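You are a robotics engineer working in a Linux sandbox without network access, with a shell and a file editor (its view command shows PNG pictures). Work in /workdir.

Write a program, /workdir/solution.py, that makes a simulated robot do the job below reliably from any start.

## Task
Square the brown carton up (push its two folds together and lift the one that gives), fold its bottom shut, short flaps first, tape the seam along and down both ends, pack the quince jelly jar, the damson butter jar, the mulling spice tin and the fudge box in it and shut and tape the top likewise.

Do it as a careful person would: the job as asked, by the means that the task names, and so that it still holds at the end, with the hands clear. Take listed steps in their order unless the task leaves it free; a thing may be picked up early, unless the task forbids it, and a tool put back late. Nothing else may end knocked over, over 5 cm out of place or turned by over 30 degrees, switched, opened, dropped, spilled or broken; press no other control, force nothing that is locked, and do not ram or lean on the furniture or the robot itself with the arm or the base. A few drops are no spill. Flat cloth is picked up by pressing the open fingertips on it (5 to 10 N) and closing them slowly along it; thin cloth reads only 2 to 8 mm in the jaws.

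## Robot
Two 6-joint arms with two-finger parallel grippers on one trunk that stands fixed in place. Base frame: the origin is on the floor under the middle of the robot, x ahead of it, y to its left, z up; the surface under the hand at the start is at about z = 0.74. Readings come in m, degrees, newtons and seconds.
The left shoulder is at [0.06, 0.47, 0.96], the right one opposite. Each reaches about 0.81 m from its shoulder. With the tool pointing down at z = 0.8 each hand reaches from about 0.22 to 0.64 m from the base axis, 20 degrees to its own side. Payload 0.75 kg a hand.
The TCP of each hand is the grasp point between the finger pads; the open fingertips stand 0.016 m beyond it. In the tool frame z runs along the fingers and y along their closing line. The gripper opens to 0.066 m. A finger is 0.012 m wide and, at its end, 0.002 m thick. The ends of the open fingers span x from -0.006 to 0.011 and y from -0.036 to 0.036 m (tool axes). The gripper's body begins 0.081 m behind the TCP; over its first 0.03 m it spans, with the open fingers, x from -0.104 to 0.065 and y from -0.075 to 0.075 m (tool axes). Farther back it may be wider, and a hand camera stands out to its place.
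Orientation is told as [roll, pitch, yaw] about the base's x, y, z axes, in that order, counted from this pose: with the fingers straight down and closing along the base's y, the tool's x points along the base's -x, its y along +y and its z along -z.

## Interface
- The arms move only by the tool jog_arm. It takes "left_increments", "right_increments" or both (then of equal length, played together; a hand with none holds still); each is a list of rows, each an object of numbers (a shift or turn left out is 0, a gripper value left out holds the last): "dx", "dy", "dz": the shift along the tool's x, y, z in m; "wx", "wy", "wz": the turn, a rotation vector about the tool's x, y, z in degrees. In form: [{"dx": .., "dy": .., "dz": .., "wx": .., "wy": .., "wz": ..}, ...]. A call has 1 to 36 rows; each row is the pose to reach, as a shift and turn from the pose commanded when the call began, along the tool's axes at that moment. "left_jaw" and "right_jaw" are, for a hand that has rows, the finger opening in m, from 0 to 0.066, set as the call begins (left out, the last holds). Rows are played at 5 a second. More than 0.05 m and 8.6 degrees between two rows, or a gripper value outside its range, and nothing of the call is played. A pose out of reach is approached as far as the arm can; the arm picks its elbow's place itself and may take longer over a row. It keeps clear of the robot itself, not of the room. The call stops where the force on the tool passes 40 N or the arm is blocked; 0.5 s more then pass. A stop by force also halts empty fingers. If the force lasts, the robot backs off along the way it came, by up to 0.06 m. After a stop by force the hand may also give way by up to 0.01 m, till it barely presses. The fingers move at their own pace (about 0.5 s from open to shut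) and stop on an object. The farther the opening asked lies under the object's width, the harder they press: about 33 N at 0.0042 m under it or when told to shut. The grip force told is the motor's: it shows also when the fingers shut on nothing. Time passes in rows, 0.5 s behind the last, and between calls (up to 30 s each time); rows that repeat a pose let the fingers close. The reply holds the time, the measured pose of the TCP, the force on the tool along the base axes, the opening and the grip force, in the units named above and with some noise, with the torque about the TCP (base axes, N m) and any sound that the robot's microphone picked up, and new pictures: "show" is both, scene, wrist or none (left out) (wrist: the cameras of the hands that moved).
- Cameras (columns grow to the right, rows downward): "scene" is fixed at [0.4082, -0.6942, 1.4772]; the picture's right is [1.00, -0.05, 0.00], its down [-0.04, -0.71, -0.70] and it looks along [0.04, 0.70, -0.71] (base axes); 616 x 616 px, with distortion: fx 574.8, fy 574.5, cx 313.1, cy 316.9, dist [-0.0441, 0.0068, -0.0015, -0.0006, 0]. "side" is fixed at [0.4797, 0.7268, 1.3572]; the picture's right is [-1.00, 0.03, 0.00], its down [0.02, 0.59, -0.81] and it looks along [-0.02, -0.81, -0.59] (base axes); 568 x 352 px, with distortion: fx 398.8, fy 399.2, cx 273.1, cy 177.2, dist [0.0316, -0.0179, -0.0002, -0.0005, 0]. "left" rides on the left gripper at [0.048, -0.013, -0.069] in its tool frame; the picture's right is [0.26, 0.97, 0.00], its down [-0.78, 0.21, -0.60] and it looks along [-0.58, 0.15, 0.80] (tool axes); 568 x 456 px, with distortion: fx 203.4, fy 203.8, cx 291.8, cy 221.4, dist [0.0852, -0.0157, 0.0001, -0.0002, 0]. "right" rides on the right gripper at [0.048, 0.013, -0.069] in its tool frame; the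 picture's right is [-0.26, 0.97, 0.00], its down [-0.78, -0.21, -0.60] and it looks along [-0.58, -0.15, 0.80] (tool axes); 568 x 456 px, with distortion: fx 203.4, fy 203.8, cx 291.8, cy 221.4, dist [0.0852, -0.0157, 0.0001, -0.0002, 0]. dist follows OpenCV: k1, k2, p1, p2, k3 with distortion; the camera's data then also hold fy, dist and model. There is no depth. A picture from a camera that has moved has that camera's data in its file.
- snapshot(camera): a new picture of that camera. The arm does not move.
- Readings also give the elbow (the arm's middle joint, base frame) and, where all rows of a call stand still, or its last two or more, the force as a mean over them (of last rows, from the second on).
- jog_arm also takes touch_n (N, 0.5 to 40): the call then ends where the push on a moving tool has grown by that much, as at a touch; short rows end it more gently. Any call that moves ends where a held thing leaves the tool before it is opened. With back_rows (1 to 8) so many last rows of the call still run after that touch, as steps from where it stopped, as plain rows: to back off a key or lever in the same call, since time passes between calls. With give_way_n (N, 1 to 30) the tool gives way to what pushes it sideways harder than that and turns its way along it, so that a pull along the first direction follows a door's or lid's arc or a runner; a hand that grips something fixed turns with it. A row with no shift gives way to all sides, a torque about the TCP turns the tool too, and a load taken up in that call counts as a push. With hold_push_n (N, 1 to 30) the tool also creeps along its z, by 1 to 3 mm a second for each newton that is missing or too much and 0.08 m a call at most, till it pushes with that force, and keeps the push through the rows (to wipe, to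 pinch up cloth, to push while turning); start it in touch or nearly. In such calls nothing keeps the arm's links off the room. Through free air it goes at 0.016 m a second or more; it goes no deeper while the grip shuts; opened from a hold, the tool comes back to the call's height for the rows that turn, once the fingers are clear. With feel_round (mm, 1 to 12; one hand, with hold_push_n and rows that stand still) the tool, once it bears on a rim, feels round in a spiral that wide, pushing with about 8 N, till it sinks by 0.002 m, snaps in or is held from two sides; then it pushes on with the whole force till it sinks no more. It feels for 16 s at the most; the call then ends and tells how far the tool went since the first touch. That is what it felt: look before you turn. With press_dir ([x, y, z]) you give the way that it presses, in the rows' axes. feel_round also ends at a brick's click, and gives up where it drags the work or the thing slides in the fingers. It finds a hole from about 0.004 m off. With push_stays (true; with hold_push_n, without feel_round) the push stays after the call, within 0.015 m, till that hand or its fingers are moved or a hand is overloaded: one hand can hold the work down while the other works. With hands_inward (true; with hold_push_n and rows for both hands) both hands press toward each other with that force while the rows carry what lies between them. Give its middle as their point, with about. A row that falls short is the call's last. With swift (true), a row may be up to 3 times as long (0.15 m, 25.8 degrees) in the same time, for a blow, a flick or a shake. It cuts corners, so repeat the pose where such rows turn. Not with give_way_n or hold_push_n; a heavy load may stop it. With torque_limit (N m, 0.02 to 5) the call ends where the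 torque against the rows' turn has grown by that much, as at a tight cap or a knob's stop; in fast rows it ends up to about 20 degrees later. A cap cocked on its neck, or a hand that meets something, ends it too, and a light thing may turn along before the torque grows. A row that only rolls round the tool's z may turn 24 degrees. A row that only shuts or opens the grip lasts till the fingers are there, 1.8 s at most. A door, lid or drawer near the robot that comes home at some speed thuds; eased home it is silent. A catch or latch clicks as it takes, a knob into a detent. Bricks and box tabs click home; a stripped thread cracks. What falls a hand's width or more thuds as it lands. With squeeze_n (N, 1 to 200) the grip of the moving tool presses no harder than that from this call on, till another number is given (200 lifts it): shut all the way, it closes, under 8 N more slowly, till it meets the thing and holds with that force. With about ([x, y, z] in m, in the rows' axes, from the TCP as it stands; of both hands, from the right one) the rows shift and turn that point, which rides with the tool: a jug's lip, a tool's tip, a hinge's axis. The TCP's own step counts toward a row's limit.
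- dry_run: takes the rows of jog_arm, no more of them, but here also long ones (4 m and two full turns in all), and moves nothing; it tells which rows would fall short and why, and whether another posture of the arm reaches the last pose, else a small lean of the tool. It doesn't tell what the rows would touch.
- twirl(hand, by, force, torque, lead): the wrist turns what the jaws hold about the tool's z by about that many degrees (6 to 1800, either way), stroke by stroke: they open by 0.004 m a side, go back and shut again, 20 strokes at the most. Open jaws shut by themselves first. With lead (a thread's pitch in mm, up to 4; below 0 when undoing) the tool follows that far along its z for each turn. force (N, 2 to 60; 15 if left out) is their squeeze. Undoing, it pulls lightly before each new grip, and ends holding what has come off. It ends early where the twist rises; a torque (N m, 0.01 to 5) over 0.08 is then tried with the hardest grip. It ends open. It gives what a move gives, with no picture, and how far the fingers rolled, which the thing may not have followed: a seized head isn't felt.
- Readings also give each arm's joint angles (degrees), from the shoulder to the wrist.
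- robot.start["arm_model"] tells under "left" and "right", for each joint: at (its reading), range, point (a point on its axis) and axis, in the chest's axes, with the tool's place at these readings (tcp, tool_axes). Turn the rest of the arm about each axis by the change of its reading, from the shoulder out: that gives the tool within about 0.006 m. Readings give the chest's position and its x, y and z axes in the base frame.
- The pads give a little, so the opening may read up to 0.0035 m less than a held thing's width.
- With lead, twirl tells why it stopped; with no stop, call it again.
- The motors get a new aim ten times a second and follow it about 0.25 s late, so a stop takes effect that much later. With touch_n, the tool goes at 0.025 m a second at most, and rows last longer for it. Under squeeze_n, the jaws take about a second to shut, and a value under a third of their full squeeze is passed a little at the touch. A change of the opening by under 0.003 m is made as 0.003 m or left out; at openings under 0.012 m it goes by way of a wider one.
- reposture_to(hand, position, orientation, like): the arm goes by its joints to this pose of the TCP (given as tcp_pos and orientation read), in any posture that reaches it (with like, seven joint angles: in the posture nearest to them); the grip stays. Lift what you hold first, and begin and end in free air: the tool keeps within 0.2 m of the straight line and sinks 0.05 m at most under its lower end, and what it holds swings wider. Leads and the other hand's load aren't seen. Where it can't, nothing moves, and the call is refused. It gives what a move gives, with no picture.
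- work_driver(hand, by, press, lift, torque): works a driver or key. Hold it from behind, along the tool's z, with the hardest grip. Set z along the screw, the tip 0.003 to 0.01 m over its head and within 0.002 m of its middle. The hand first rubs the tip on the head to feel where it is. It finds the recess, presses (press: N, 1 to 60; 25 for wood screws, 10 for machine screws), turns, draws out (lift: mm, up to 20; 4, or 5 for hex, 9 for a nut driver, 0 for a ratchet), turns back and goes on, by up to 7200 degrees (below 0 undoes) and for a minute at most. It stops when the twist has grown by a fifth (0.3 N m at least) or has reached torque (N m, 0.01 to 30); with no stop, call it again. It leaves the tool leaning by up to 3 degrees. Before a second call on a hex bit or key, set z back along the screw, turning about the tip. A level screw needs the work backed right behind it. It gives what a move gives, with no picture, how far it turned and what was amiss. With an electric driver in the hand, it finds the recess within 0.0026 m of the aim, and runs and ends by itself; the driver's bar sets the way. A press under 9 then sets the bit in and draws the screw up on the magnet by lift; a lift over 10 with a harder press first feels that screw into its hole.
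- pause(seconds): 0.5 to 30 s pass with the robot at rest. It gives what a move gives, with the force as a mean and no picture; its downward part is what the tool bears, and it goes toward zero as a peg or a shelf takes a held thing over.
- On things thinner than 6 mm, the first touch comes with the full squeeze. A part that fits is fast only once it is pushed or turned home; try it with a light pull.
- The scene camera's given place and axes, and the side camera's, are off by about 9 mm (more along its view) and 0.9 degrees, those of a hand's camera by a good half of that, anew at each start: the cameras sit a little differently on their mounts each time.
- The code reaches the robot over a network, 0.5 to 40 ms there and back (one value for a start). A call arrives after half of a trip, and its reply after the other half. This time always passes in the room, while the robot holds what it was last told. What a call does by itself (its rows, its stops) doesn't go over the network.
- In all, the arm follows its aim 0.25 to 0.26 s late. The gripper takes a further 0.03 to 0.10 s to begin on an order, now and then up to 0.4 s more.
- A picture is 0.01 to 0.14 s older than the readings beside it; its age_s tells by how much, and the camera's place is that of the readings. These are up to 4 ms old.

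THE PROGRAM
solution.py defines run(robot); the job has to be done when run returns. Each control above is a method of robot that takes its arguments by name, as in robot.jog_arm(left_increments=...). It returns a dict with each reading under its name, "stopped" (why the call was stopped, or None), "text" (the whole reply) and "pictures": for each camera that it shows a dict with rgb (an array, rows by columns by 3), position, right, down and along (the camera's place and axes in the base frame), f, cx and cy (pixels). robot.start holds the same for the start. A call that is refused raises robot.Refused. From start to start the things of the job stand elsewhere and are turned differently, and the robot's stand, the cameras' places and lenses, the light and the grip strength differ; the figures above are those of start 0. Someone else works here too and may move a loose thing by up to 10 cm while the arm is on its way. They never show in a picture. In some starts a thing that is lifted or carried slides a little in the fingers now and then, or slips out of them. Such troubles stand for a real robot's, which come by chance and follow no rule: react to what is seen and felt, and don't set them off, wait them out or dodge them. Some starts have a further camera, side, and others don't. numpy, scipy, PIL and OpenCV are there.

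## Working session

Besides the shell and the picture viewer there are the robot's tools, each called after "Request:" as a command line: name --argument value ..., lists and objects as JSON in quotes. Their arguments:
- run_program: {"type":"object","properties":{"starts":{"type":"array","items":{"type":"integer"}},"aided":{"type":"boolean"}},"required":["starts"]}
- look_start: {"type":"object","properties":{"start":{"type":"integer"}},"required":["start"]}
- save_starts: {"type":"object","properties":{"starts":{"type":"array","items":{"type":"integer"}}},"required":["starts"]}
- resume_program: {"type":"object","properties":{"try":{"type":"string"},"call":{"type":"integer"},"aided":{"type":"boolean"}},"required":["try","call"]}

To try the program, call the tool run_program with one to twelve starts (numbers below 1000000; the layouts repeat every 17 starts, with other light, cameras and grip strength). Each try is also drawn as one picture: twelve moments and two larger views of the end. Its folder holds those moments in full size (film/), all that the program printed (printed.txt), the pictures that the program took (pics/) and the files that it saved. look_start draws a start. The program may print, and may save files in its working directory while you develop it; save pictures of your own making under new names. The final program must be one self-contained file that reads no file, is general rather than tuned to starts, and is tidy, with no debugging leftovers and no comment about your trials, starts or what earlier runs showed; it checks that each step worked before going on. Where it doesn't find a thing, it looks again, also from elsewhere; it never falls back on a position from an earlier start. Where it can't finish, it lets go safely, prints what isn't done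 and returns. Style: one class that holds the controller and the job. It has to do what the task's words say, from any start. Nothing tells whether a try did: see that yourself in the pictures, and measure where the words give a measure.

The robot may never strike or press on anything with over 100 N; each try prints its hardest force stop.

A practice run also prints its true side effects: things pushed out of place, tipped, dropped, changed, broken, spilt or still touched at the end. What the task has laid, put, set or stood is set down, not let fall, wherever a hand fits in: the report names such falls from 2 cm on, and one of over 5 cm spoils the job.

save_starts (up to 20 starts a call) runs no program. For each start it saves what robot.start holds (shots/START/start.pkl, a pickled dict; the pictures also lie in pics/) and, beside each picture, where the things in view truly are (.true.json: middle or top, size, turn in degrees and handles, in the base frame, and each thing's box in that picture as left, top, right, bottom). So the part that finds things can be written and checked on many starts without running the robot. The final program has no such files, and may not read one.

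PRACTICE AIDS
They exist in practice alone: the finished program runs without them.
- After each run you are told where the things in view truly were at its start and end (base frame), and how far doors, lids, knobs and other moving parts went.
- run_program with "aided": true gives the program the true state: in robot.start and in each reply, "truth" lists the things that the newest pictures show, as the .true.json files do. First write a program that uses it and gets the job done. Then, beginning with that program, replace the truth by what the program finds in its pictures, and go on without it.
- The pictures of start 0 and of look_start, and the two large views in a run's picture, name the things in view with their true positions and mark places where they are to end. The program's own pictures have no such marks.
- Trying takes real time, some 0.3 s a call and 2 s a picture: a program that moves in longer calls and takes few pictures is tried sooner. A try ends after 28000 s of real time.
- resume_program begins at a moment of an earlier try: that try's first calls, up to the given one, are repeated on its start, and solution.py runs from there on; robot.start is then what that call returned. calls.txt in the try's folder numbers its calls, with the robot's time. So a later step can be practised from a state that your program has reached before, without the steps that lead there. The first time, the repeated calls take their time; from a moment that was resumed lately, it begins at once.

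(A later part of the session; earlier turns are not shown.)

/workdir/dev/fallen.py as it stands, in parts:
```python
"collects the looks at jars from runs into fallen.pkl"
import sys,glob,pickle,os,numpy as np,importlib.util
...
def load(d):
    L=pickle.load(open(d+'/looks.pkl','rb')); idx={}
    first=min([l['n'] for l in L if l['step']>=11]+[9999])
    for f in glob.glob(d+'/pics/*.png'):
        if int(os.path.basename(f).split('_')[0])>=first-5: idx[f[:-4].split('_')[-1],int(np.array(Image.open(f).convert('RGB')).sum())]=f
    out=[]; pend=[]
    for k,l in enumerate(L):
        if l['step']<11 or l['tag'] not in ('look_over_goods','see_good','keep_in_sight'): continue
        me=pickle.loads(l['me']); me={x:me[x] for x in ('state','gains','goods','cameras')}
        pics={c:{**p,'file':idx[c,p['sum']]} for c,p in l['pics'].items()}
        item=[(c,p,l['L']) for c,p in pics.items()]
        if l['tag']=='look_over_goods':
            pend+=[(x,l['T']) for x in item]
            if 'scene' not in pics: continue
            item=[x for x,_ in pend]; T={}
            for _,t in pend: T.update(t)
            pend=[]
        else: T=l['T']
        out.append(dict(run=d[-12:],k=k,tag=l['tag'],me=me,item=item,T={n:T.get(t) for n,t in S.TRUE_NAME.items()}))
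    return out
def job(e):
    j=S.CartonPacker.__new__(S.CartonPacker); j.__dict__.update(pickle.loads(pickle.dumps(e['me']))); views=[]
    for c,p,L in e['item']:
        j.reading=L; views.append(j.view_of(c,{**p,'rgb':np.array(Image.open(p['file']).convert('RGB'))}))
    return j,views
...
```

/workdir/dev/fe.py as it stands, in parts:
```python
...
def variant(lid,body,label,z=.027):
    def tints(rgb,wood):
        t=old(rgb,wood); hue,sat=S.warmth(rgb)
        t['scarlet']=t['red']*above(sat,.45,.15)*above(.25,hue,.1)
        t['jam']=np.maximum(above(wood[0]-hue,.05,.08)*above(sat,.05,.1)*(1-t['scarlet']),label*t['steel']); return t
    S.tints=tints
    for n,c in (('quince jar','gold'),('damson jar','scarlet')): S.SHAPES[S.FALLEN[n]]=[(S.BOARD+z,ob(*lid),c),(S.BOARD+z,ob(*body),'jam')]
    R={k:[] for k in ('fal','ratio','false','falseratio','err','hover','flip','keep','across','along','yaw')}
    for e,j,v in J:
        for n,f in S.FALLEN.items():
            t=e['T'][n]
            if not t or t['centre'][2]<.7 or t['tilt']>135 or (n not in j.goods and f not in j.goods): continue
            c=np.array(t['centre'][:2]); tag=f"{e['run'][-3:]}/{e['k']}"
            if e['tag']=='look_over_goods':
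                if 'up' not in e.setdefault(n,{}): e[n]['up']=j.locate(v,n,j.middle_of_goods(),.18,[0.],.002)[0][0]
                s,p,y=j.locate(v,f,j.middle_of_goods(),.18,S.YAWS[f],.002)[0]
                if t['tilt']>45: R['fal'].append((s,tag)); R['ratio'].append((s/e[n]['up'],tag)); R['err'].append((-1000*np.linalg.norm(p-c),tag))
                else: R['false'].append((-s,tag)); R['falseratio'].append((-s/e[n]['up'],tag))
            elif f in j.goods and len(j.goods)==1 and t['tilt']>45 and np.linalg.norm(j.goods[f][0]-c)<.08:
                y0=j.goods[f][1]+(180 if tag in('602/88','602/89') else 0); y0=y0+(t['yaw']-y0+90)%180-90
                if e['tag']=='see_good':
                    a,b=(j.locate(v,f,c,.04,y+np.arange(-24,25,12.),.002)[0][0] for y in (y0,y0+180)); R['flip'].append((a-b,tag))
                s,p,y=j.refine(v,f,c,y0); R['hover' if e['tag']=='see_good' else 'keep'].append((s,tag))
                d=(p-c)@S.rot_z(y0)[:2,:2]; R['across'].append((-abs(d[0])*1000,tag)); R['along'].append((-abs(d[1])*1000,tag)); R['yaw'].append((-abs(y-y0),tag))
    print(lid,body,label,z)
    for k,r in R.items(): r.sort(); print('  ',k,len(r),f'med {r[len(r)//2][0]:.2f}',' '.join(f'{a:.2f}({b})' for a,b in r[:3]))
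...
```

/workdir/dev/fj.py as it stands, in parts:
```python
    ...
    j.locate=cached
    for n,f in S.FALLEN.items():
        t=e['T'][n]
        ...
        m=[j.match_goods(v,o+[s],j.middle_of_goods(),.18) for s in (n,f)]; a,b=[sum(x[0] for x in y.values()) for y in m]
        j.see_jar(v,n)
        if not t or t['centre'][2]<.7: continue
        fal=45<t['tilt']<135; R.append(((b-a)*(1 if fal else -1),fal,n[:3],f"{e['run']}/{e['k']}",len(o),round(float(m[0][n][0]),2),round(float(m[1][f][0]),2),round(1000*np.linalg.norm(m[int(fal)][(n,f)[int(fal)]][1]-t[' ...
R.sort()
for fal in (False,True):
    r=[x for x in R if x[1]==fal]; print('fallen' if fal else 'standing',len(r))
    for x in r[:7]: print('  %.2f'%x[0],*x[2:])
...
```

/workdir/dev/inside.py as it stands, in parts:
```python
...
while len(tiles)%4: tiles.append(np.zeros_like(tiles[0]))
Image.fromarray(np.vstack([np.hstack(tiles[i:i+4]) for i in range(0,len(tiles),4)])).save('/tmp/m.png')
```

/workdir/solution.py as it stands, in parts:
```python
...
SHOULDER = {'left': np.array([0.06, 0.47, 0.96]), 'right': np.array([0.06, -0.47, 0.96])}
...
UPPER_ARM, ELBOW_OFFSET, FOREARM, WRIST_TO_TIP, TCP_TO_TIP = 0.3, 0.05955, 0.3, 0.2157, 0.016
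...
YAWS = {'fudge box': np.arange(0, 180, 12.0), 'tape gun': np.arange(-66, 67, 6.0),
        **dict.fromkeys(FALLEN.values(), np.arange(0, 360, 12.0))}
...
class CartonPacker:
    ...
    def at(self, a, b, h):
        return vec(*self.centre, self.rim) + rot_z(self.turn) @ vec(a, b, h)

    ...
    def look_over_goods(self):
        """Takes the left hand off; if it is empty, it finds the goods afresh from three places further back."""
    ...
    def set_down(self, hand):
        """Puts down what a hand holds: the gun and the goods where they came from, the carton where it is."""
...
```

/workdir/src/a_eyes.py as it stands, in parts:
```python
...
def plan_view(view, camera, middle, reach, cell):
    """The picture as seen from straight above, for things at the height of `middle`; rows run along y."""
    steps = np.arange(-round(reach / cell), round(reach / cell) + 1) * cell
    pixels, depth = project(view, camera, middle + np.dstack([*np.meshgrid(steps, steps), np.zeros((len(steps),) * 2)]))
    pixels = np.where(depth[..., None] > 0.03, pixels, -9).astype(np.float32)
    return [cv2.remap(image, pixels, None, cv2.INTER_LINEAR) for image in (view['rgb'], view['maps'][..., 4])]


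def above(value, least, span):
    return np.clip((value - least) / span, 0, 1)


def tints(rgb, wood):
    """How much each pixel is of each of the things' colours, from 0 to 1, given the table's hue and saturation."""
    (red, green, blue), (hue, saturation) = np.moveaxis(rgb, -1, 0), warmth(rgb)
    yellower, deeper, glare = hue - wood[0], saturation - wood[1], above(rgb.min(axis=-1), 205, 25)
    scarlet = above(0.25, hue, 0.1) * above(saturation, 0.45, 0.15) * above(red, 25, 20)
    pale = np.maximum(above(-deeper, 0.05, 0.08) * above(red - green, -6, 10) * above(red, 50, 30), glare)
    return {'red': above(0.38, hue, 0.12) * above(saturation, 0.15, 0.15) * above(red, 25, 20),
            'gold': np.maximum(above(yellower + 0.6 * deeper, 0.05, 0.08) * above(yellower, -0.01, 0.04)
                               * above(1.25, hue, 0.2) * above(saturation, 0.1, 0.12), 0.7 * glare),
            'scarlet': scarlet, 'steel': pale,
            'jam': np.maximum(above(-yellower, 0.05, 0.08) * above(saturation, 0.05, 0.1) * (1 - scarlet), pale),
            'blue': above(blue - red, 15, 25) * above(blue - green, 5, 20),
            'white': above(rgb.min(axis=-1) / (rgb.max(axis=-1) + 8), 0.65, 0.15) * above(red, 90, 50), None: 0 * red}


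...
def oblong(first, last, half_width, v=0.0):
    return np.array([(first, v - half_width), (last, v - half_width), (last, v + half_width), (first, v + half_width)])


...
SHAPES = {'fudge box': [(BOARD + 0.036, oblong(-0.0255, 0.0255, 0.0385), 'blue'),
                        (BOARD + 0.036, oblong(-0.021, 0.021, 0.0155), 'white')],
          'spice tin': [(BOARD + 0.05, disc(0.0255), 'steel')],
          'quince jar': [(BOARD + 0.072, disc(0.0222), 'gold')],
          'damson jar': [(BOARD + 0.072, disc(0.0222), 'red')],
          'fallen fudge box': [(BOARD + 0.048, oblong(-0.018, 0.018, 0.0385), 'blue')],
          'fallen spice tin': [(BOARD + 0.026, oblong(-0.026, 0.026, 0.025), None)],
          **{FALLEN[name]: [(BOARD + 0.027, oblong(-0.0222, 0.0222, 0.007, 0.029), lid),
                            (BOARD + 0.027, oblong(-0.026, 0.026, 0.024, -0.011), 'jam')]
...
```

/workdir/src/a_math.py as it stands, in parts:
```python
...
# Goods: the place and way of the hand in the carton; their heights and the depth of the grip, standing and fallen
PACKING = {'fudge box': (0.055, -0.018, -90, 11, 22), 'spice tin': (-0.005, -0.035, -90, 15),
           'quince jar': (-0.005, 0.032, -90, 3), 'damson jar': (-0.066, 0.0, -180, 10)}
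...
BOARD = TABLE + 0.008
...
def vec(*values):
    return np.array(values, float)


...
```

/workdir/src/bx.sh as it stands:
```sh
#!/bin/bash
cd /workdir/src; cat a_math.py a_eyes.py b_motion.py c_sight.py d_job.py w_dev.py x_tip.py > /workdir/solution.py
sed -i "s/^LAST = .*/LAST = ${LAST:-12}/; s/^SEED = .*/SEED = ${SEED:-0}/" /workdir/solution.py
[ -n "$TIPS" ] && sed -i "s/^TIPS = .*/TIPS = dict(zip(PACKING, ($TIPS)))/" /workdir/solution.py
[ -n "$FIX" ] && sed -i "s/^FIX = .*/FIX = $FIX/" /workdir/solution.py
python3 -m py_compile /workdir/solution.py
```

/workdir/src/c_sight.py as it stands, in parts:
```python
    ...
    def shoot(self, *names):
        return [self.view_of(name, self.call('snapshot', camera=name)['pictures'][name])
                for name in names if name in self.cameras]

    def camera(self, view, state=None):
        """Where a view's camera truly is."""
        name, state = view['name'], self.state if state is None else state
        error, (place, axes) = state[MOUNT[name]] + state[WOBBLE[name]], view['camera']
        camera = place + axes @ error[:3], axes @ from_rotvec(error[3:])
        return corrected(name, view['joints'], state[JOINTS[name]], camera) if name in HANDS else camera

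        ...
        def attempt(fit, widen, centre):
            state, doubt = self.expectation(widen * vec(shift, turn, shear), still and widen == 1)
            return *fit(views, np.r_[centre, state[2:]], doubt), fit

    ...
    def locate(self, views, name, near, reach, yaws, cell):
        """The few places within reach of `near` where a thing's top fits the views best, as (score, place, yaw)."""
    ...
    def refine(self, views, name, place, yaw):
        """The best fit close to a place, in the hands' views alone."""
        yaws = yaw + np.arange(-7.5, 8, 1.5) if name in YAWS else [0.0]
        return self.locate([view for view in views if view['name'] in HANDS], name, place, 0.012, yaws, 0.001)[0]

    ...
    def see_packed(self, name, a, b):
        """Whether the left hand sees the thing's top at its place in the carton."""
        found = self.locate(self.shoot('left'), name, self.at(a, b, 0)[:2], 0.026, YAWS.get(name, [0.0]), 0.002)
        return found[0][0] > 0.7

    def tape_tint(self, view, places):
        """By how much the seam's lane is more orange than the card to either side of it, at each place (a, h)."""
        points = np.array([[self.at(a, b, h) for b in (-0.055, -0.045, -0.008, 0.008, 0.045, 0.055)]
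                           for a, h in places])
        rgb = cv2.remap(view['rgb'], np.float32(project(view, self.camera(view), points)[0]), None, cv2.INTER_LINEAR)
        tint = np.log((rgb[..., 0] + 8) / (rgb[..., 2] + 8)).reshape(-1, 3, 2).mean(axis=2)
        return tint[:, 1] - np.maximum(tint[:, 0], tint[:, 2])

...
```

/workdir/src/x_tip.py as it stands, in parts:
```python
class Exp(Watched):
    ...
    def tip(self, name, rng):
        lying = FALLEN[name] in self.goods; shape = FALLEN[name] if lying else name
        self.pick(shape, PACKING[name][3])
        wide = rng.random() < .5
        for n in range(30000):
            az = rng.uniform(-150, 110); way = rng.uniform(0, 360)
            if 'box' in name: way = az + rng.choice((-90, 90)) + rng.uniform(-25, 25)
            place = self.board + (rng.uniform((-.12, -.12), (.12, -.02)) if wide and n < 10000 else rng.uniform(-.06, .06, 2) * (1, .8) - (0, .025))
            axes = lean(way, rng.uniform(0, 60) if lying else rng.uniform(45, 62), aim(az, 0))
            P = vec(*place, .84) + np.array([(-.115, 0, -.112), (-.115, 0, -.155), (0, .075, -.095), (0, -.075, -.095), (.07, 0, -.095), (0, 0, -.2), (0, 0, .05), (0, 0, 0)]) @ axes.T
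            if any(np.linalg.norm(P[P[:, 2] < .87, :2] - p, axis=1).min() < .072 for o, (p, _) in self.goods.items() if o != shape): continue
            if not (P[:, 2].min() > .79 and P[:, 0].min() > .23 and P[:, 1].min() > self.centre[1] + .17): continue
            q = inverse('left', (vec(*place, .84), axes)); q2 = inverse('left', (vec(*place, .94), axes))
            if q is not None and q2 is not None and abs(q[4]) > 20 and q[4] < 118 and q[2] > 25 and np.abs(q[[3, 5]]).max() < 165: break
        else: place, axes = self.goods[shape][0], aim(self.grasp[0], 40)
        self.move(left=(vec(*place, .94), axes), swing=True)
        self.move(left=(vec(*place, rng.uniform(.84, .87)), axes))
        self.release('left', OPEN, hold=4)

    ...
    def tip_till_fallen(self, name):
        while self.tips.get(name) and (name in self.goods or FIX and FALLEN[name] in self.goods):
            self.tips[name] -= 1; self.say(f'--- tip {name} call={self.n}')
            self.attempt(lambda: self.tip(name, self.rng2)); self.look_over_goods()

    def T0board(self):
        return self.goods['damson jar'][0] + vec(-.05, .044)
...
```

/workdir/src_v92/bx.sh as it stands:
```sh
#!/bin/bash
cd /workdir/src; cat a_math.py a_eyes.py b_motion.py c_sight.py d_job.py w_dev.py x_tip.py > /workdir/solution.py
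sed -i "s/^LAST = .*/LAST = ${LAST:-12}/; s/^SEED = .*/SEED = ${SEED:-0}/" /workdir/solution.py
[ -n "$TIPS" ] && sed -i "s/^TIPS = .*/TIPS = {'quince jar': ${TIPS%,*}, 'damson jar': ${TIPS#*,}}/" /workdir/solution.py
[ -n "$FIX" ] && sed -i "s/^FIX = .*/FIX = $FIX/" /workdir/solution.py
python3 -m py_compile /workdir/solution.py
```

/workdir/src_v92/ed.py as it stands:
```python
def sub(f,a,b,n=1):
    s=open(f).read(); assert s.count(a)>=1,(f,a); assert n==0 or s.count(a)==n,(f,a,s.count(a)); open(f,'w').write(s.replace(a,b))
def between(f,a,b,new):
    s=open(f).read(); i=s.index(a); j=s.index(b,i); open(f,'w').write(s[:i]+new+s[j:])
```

```bash
cd /workdir/dev; sed -i "s/l\['step'\]>=11/l['step']>=9/; s/l\['step'\]<11/l['step']<9/" fallen.py; python3 fallen.py "094_*"; cat > ft.py <<'E'
from fallen import *
import cv2
E=pickle.load(open('fallen.pkl','rb')); tiles=[]; seen=set()
for e in E:
    t=e['T']['spice tin']
    if not t or not 45<t['tilt']<135 or e['tag']=='keep_in_sight': continue
    key=e['run'],e['tag'],tuple(np.round(t['centre'],2))
    if key in seen: continue
    seen.add(key); j,v=job(e)
    for x in [x for x in v if x['name']=='left'][::2]:
        rgb,known=S.plan_view(x,j.camera(x),S.vec(*t['centre']),.06,.001)
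        if known.mean()<.3: continue
        o=np.uint8(np.clip(rgb,0,255)).copy(); cv2.putText(o,f"{e['run'][-3:]}/{e['k']}",(2,10),0,.35,(255,0,255),1); tiles.append(o)
tiles=tiles[:50]
while len(tiles)%10: tiles.append(tiles[0]*0)
Image.fromarray(np.vstack([np.hstack(tiles[i:i+10]) for i in range(0,len(tiles),10)])).save('/tmp/m.png')
E
python3 ft.py
```

```text
260
```

View /tmp/m.png

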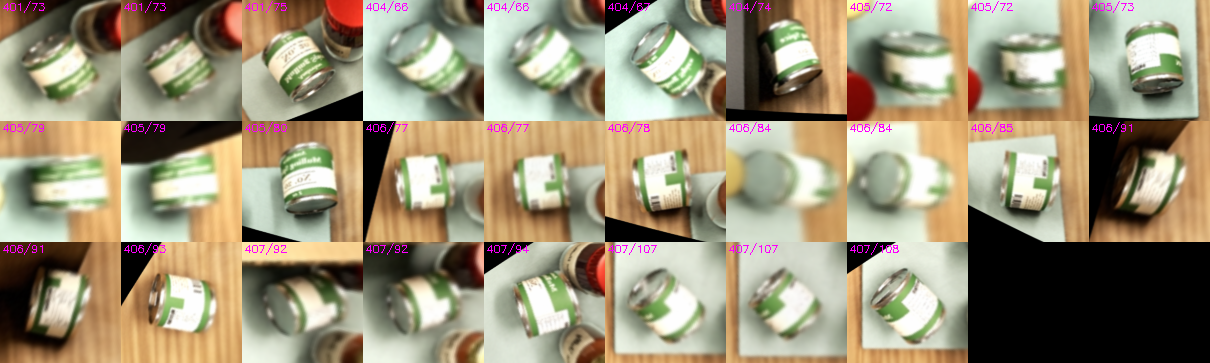

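```bash
cd /workdir/dev; cat > ft2.py <<'E'
from fallen import *
E=pickle.load(open('fallen.pkl','rb')); old=S.tints; B=S.BOARD; ob=S.oblong; above=S.above
def tints(rgb,wood):
    r=old(rgb,wood); red,green,blue=np.moveaxis(rgb,-1,0)
    r['green']=above((green-np.maximum(red,blue))/(green+10),0.07,0.08)
    r['label']=np.maximum(r['green'],0.4*r['white'])
    r['g2']=2*r['green']
    return r
S.tints=tints
V={'a':[(B+.036,ob(-.024,.024,.022),'g2')],
   'b':[(B+.04,ob(-.022,.022,.022),'g2'),(B+.045,ob(-.022,.022,.009),'white')],
   'c':[(B+.036,ob(-.024,.024,.022),'green'),(B+.04,ob(-.023,.023,.009),'white')],
   'd':[(B+.03,ob(-.025,.025,.022),'g2'),(B+.036,ob(-.024,.024,.009),'white')],
   'e':[(B+.036,ob(-.024,.024,.022),'label')]}
seen=set(); R={k:[] for k in V}
for e in E:
    t=e['T']['spice tin']
    if not t or t['centre'][1]<0 or 'spice tin' not in str(e['me']['goods']): continue
    fal=45<t['tilt']<135
    if not fal and e['tag']!='look_over_goods': continue
    key=e['run'],e['tag'],tuple(np.round(t['centre'],2))
    if key in seen: continue
    seen.add(key); j,v=job(e); c=np.array(t['centre'][:2]); N='fallen spice tin'
    st=j.locate(v,'spice tin',c,.12,[0.],.002)[0][0] if e['tag']=='look_over_goods' else 0
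    for k in V:
        S.SHAPES[N]=V[k]
        if e['tag']=='look_over_goods': s,p,y=j.locate(v,N,c,.12,np.arange(0,180,12.),.002)[0]
        else:
            s,p,y=j.locate(v,N,c,.02,np.arange(0,180,12.),.002)[0]; s,p,y=j.refine(v,N,p,y)
        R[k].append((fal,e['tag'][:3],s,st,1000*np.linalg.norm(p-c),(y-t['yaw']+90)%180-90))
for k,r in R.items():
    print(k)
    for fal,tag in ((1,'loo'),(0,'loo'),(1,'see'),(1,'kee')):
        x=np.array([q[2:] for q in r if q[0]==fal and q[1]==tag])
        print('  ',fal,tag,len(x),'score',np.round(np.percentile(x[:,0],(0,50,100)),2),*(('minus st',np.round(np.percentile(x[:,0]-x[:,1],(0,20,50,100)),2)) if tag=='loo' else ()),*(('err',np.round(np.percentile(x[:,2],(50,80,100))),'yaw',np.round(np.percentile(abs(x[:,3]),(50,80,100)))) if fal else ()))
E
time python3 ft2.py
```

```text
a
   1 loo 10 score [0.61 0.81 1.  ] minus st [-0.45 -0.21 -0.04  0.2 ] err [ 13.  52. 122.] yaw [46. 75. 90.]
   0 loo 12 score [0.38 0.76 1.  ] minus st [-1.12 -0.87 -0.64 -0.05]
   1 see 10 score [0.83 1.15 1.49] err [ 6.  7. 10.] yaw [ 4. 84. 89.]
   1 kee 11 score [0.78 1.06 1.2 ] err [12. 16. 21.] yaw [15. 88. 90.]
b
   1 loo 10 score [0.65 0.89 1.1 ] minus st [-0.49 -0.17  0.05  0.29] err [ 6. 10. 15.] yaw [ 3.  6. 24.]
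   0 loo 12 score [0.46 0.76 1.09] minus st [-1.14 -0.8  -0.62 -0.06]
   1 see 10 score [0.87 1.03 1.2 ] err [ 7.  8. 11.] yaw [3. 4. 6.]
   1 kee 11 score [0.69 0.84 1.08] err [ 7.  8. 14.] yaw [4. 4. 8.]
c
   1 loo 10 score [0.54 0.85 1.  ] minus st [-0.58 -0.26 -0.02  0.25] err [ 7. 10. 13.] yaw [ 6. 12. 25.]
   0 loo 12 score [0.48 0.72 1.04] minus st [-1.16 -0.86 -0.62 -0.09]
   1 see 10 score [0.83 1.02 1.08] err [ 6.  8. 11.] yaw [2. 3. 5.]
   1 kee 11 score [0.64 0.85 1.01] err [ 5. 10. 18.] yaw [ 4.  8. 10.]
d
   1 loo 10 score [0.56 0.88 1.04] minus st [-0.51 -0.24  0.01  0.28] err [ 8. 10. 24.] yaw [ 6. 23. 25.]
   0 loo 12 score [0.44 0.72 1.02] minus st [-1.2  -0.86 -0.65 -0.08]
   1 see 10 score [0.9  1.07 1.17] err [ 5. 10. 10.] yaw [2. 3. 6.]
   1 kee 11 score [0.7  0.84 1.  ] err [ 8. 13. 15.] yaw [ 2.  8. 14.]
e
   1 loo 10 score [0.62 0.73 0.96] minus st [-0.55 -0.23 -0.07  0.11] err [ 15.  95. 122.] yaw [12. 73. 77.]
   0 loo 12 score [0.51 0.87 1.18] minus st [-0.97 -0.71 -0.51 -0.03]
   1 see 10 score [0.7  0.98 1.26] err [ 6.  8. 10.] yaw [ 2. 73. 84.]
   1 kee 11 score [0.72 0.83 1.18] err [ 9. 19. 21.] yaw [13. 88. 90.]
real	0m27.724s
user	0m27.583s
sys	0m0.463s
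```

```bash
cd /workdir/src; python3 - <<'E'
from ed import *
sub('a_eyes.py',"""          'fallen spice tin': [(BOARD + 0.026, oblong(-0.026, 0.026, 0.025), None)],
""","""          'fallen spice tin': [(BOARD + 0.04, oblong(-0.022, 0.022, 0.022), 'green'),
                               (BOARD + 0.045, oblong(-0.022, 0.022, 0.009), 'white')],
""")
sub('a_eyes.py',"""            'blue': above(""","""            'green': 2 * above((green - np.maximum(red, blue)) / (green + 10), 0.07, 0.08),
            'blue': above(""")
E
TIPS=3,3,0,0 LAST=10 bash bx.sh; cd ../dev; cp fj.pkl fj_jars.pkl; sed -i "s/        j.see_jar(v,n)/        j.see_lie(v,n)/; s/^for fal in (False,True):/for fal,nn in [(f,n) for n in ('fud','spi','qui','dam') for f in (False,True)]:/; s/r=\[x for x in R if x\[1\]==fal\]; print(/r=[x for x in R if x[1]==fal and x[2]==nn]; print(nn,/; s/r\[:7\]/r[:4]/" fj.py; time python3 fj.py "094_*" "07[0-9]_*" 2>&1 | cut -c1-330
```

```text
67
fud standing 25
  -0.23 fud 094_start400/57 3 0.92 1.15 7
  0.40 fud 094_start406/49 3 1.12 0.73 12
  0.48 fud 094_start400/42 3 1.3 0.82 3
  0.50 fud 094_start402/50 3 1.39 0.89 10
  far: []
fud fallen 1
  1.04 fud 094_start400/50 3 0.47 1.5 8
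  far: []
spi standing 37
  0.05 spi 094_start403/93 2 0.79 0.74 37
  0.08 spi 094_start403/100 2 0.84 0.76 39
  0.08 spi 094_start403/107 2 0.84 0.76 37
  0.08 spi 094_start403/121 2 0.83 0.75 37
  far: [('spi', '094_start403/93', 2, 0.79, 0.74, 37), ('spi', '094_start403/100', 2, 0.84, 0.76, 39), ('spi', '094_start403/107', 2, 0.84, 0.76, 37), ('spi', '094_start403/121', 2, 0.83, 0.75, 37), ('spi', '094_start403/114', 2, 0.84, 0.76, 39)]
spi fallen 28
  -0.28 spi 094_start404/101 2 0.77 0.49 241
  -0.23 spi 094_start404/94 2 0.74 0.52 263
  -0.22 spi 094_start404/80 2 0.72 0.5 241
  -0.19 spi 094_start406/91 2 0.6 0.41 322
  far: [('spi', '094_start404/101', 2, 0.77, 0.49, 241), ('spi', '094_start404/94', 2, 0.74, 0.52, 263), ('spi', '094_start404/80', 2, 0.72, 0.5, 241), ('spi', '094_start406/91', 2, 0.6, 0.41, 322), ('spi', '094_start404/73', 2, 0.65, 0.46, 361), ('spi', '094_start404/87', 2, 0.61, 0.52, 262), ('spi', '094_start400/73', 2, 0.5, 
qui standing 65
  0.36 qui 094_start405/79 2 1.07 0.71 4
  0.44 qui 078_start410/4 2 1.23 0.79 4
  0.46 qui 094_start407/92 2 1.43 0.96 2
  0.50 qui 094_start405/51 3 1.17 0.68 4
  far: []
qui fallen 0
  far: []
dam standing 66
  0.34 dam 079_start431/37 3 1.19 0.85 4
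  0.37 dam 094_start407/92 2 1.35 0.97 2
  0.48 dam 079_start431/52 3 1.31 0.83 4
  0.55 dam 079_start431/47 3 1.34 0.79 3
  far: []
dam fallen 0
  far: []
real	2m44.314s
user	2m40.574s
sys	0m1.995s
```

```bash
cd /workdir/dev; sed -i "s/^R.sort()/R.sort(); pickle.dump(R,open('R.pkl','wb'))/; s/    for n,f in S.FALLEN.items():/    for n,f in [x for x in S.FALLEN.items() if x[0][:3] in os.environ.get('ONLY','fud spi qui dam')]:/" fj.py; ONLY=spi python3 fj.py >/dev/null; python3 - <<'E'
import pickle
R=pickle.load(open('R.pkl','rb'))
print('standing',[(round(float(x[0]),2),x[3][9:],x[-1]) for x in R if not x[1]][:16])
for x in R:
    if x[1]: print('%.2f'%x[0],x[3][9:],*x[5:],end=' | ')
E
```

```text
standing [(0.05, '403/93', 37), (0.08, '403/100', 39), (0.08, '403/107', 37), (0.08, '403/121', 37), (0.08, '403/114', 39), (0.49, '403/78', 6), (0.55, '403/86', 11), (0.59, '410/4', 6), (0.6, '401/59', 7), (0.65, '405/51', 3), (0.69, '405/58', 4), (0.73, '431/37', 5), (0.75, '401/45', 7), (0.76, '431/42', 5), (0.77, '431/47', 4), (0.79, '401/52', 7)]
-0.28 404/101 0.77 0.49 241 | -0.23 404/94 0.74 0.52 263 | -0.22 404/80 0.72 0.5 241 | -0.19 406/91 0.6 0.41 322 | -0.18 404/73 0.65 0.46 361 | -0.10 407/92 0.99 0.89 2 | -0.09 404/87 0.61 0.52 262 | -0.06 400/73 0.5 0.43 333 | 0.05 400/90 0.39 0.43 347 | 0.05 405/72 0.76 0.81 3 | 0.08 405/79 0.63 0.71 5 | 0.08 404/66 0.79 0.87 5 | 0.08 407/107 0.91 0.99 5 | 0.11 400/94 0.44 0.55 14 | 0.11 400/98 0.45 0.56 14 | 0.12 400/86 0.39 0.51 14 | 0.12 400/78 0.42 0.54 14 | 0.15 407/100 0.8 0.95 4 | 0.16 406/84 0.5 0.66 1 | 0.18 400/82 0.4 0.58 14 | 0.19 406/77 0.92 1.11 8 | 0.20 401/112 0.72 0.92 7 | 0.21 401/93 0.73 0.93 9 | 0.21 401/99 0.72 0.94 8 | 0.22 401/105 0.71 0.93 8 | 0.22 401/86 0.73 0.95 8 | 0.24 401/80 0.71 0.94 8 | 0.29 401/73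 0.63 0.93 10 | 
```

```bash
cd /workdir/src; python3 - <<'E'
from ed import *
between('c_sight.py',"        \"\"\"Whether the left hand sees the thing's top at its place","    def tape_tint","""        \"\"\"Whether the left hand sees the thing at its place in the carton; a fallen one may have righted itself.\"\"\"
        views, place = self.shoot('left'), self.at(a, b, 0)[:2]
        return any(self.locate(views, shape, place, 0.026, YAWS.get(shape, [0.0]), 0.002)[0][0] > 0.7
                   for shape in {name, name.removeprefix('fallen ')})

""")
sub('x_tip.py',"rng.uniform(0, 60) if lying else rng.uniform(45, 62)","rng.uniform(0, 60) if lying else rng.uniform(66, 78) if 'box' in name else rng.uniform(55, 66)")
sub('x_tip.py',"rng.uniform(-25, 25)","rng.uniform(-12, 12)")
sub('x_tip.py',"rng.uniform(.84, .87)","rng.uniform(.835, .845)")
sub('x_tip.py',"            self.attempt(lambda: self.tip(name, self.rng2)); self.look_over_goods()","            self.attempt(lambda: self.tip(name, self.rng2))\n            if self.held['left']: self.set_down('left')\n            self.look_over_goods()")
sub('x_tip.py',"np.abs(q[[3, 5]]).max() < 165: break","np.abs(q[[3, 5]]).max() < 160 and np.linalg.norm(vec(*place, .84) - WRIST_TO_TIP * axes[:, 2] - SHOULDER['left']) < .57: break")
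E
python3 -c "import sys; print(sys.version)"; FIX=False SEED=1 TIPS=3,3,0,0 LAST=12 bash bx.sh; sed -n 28,32p ../solution.py >/dev/null
```

```text
3.13.15 (main, Aug  5 2026, 12:25:43) [GCC 15.3.0]
```

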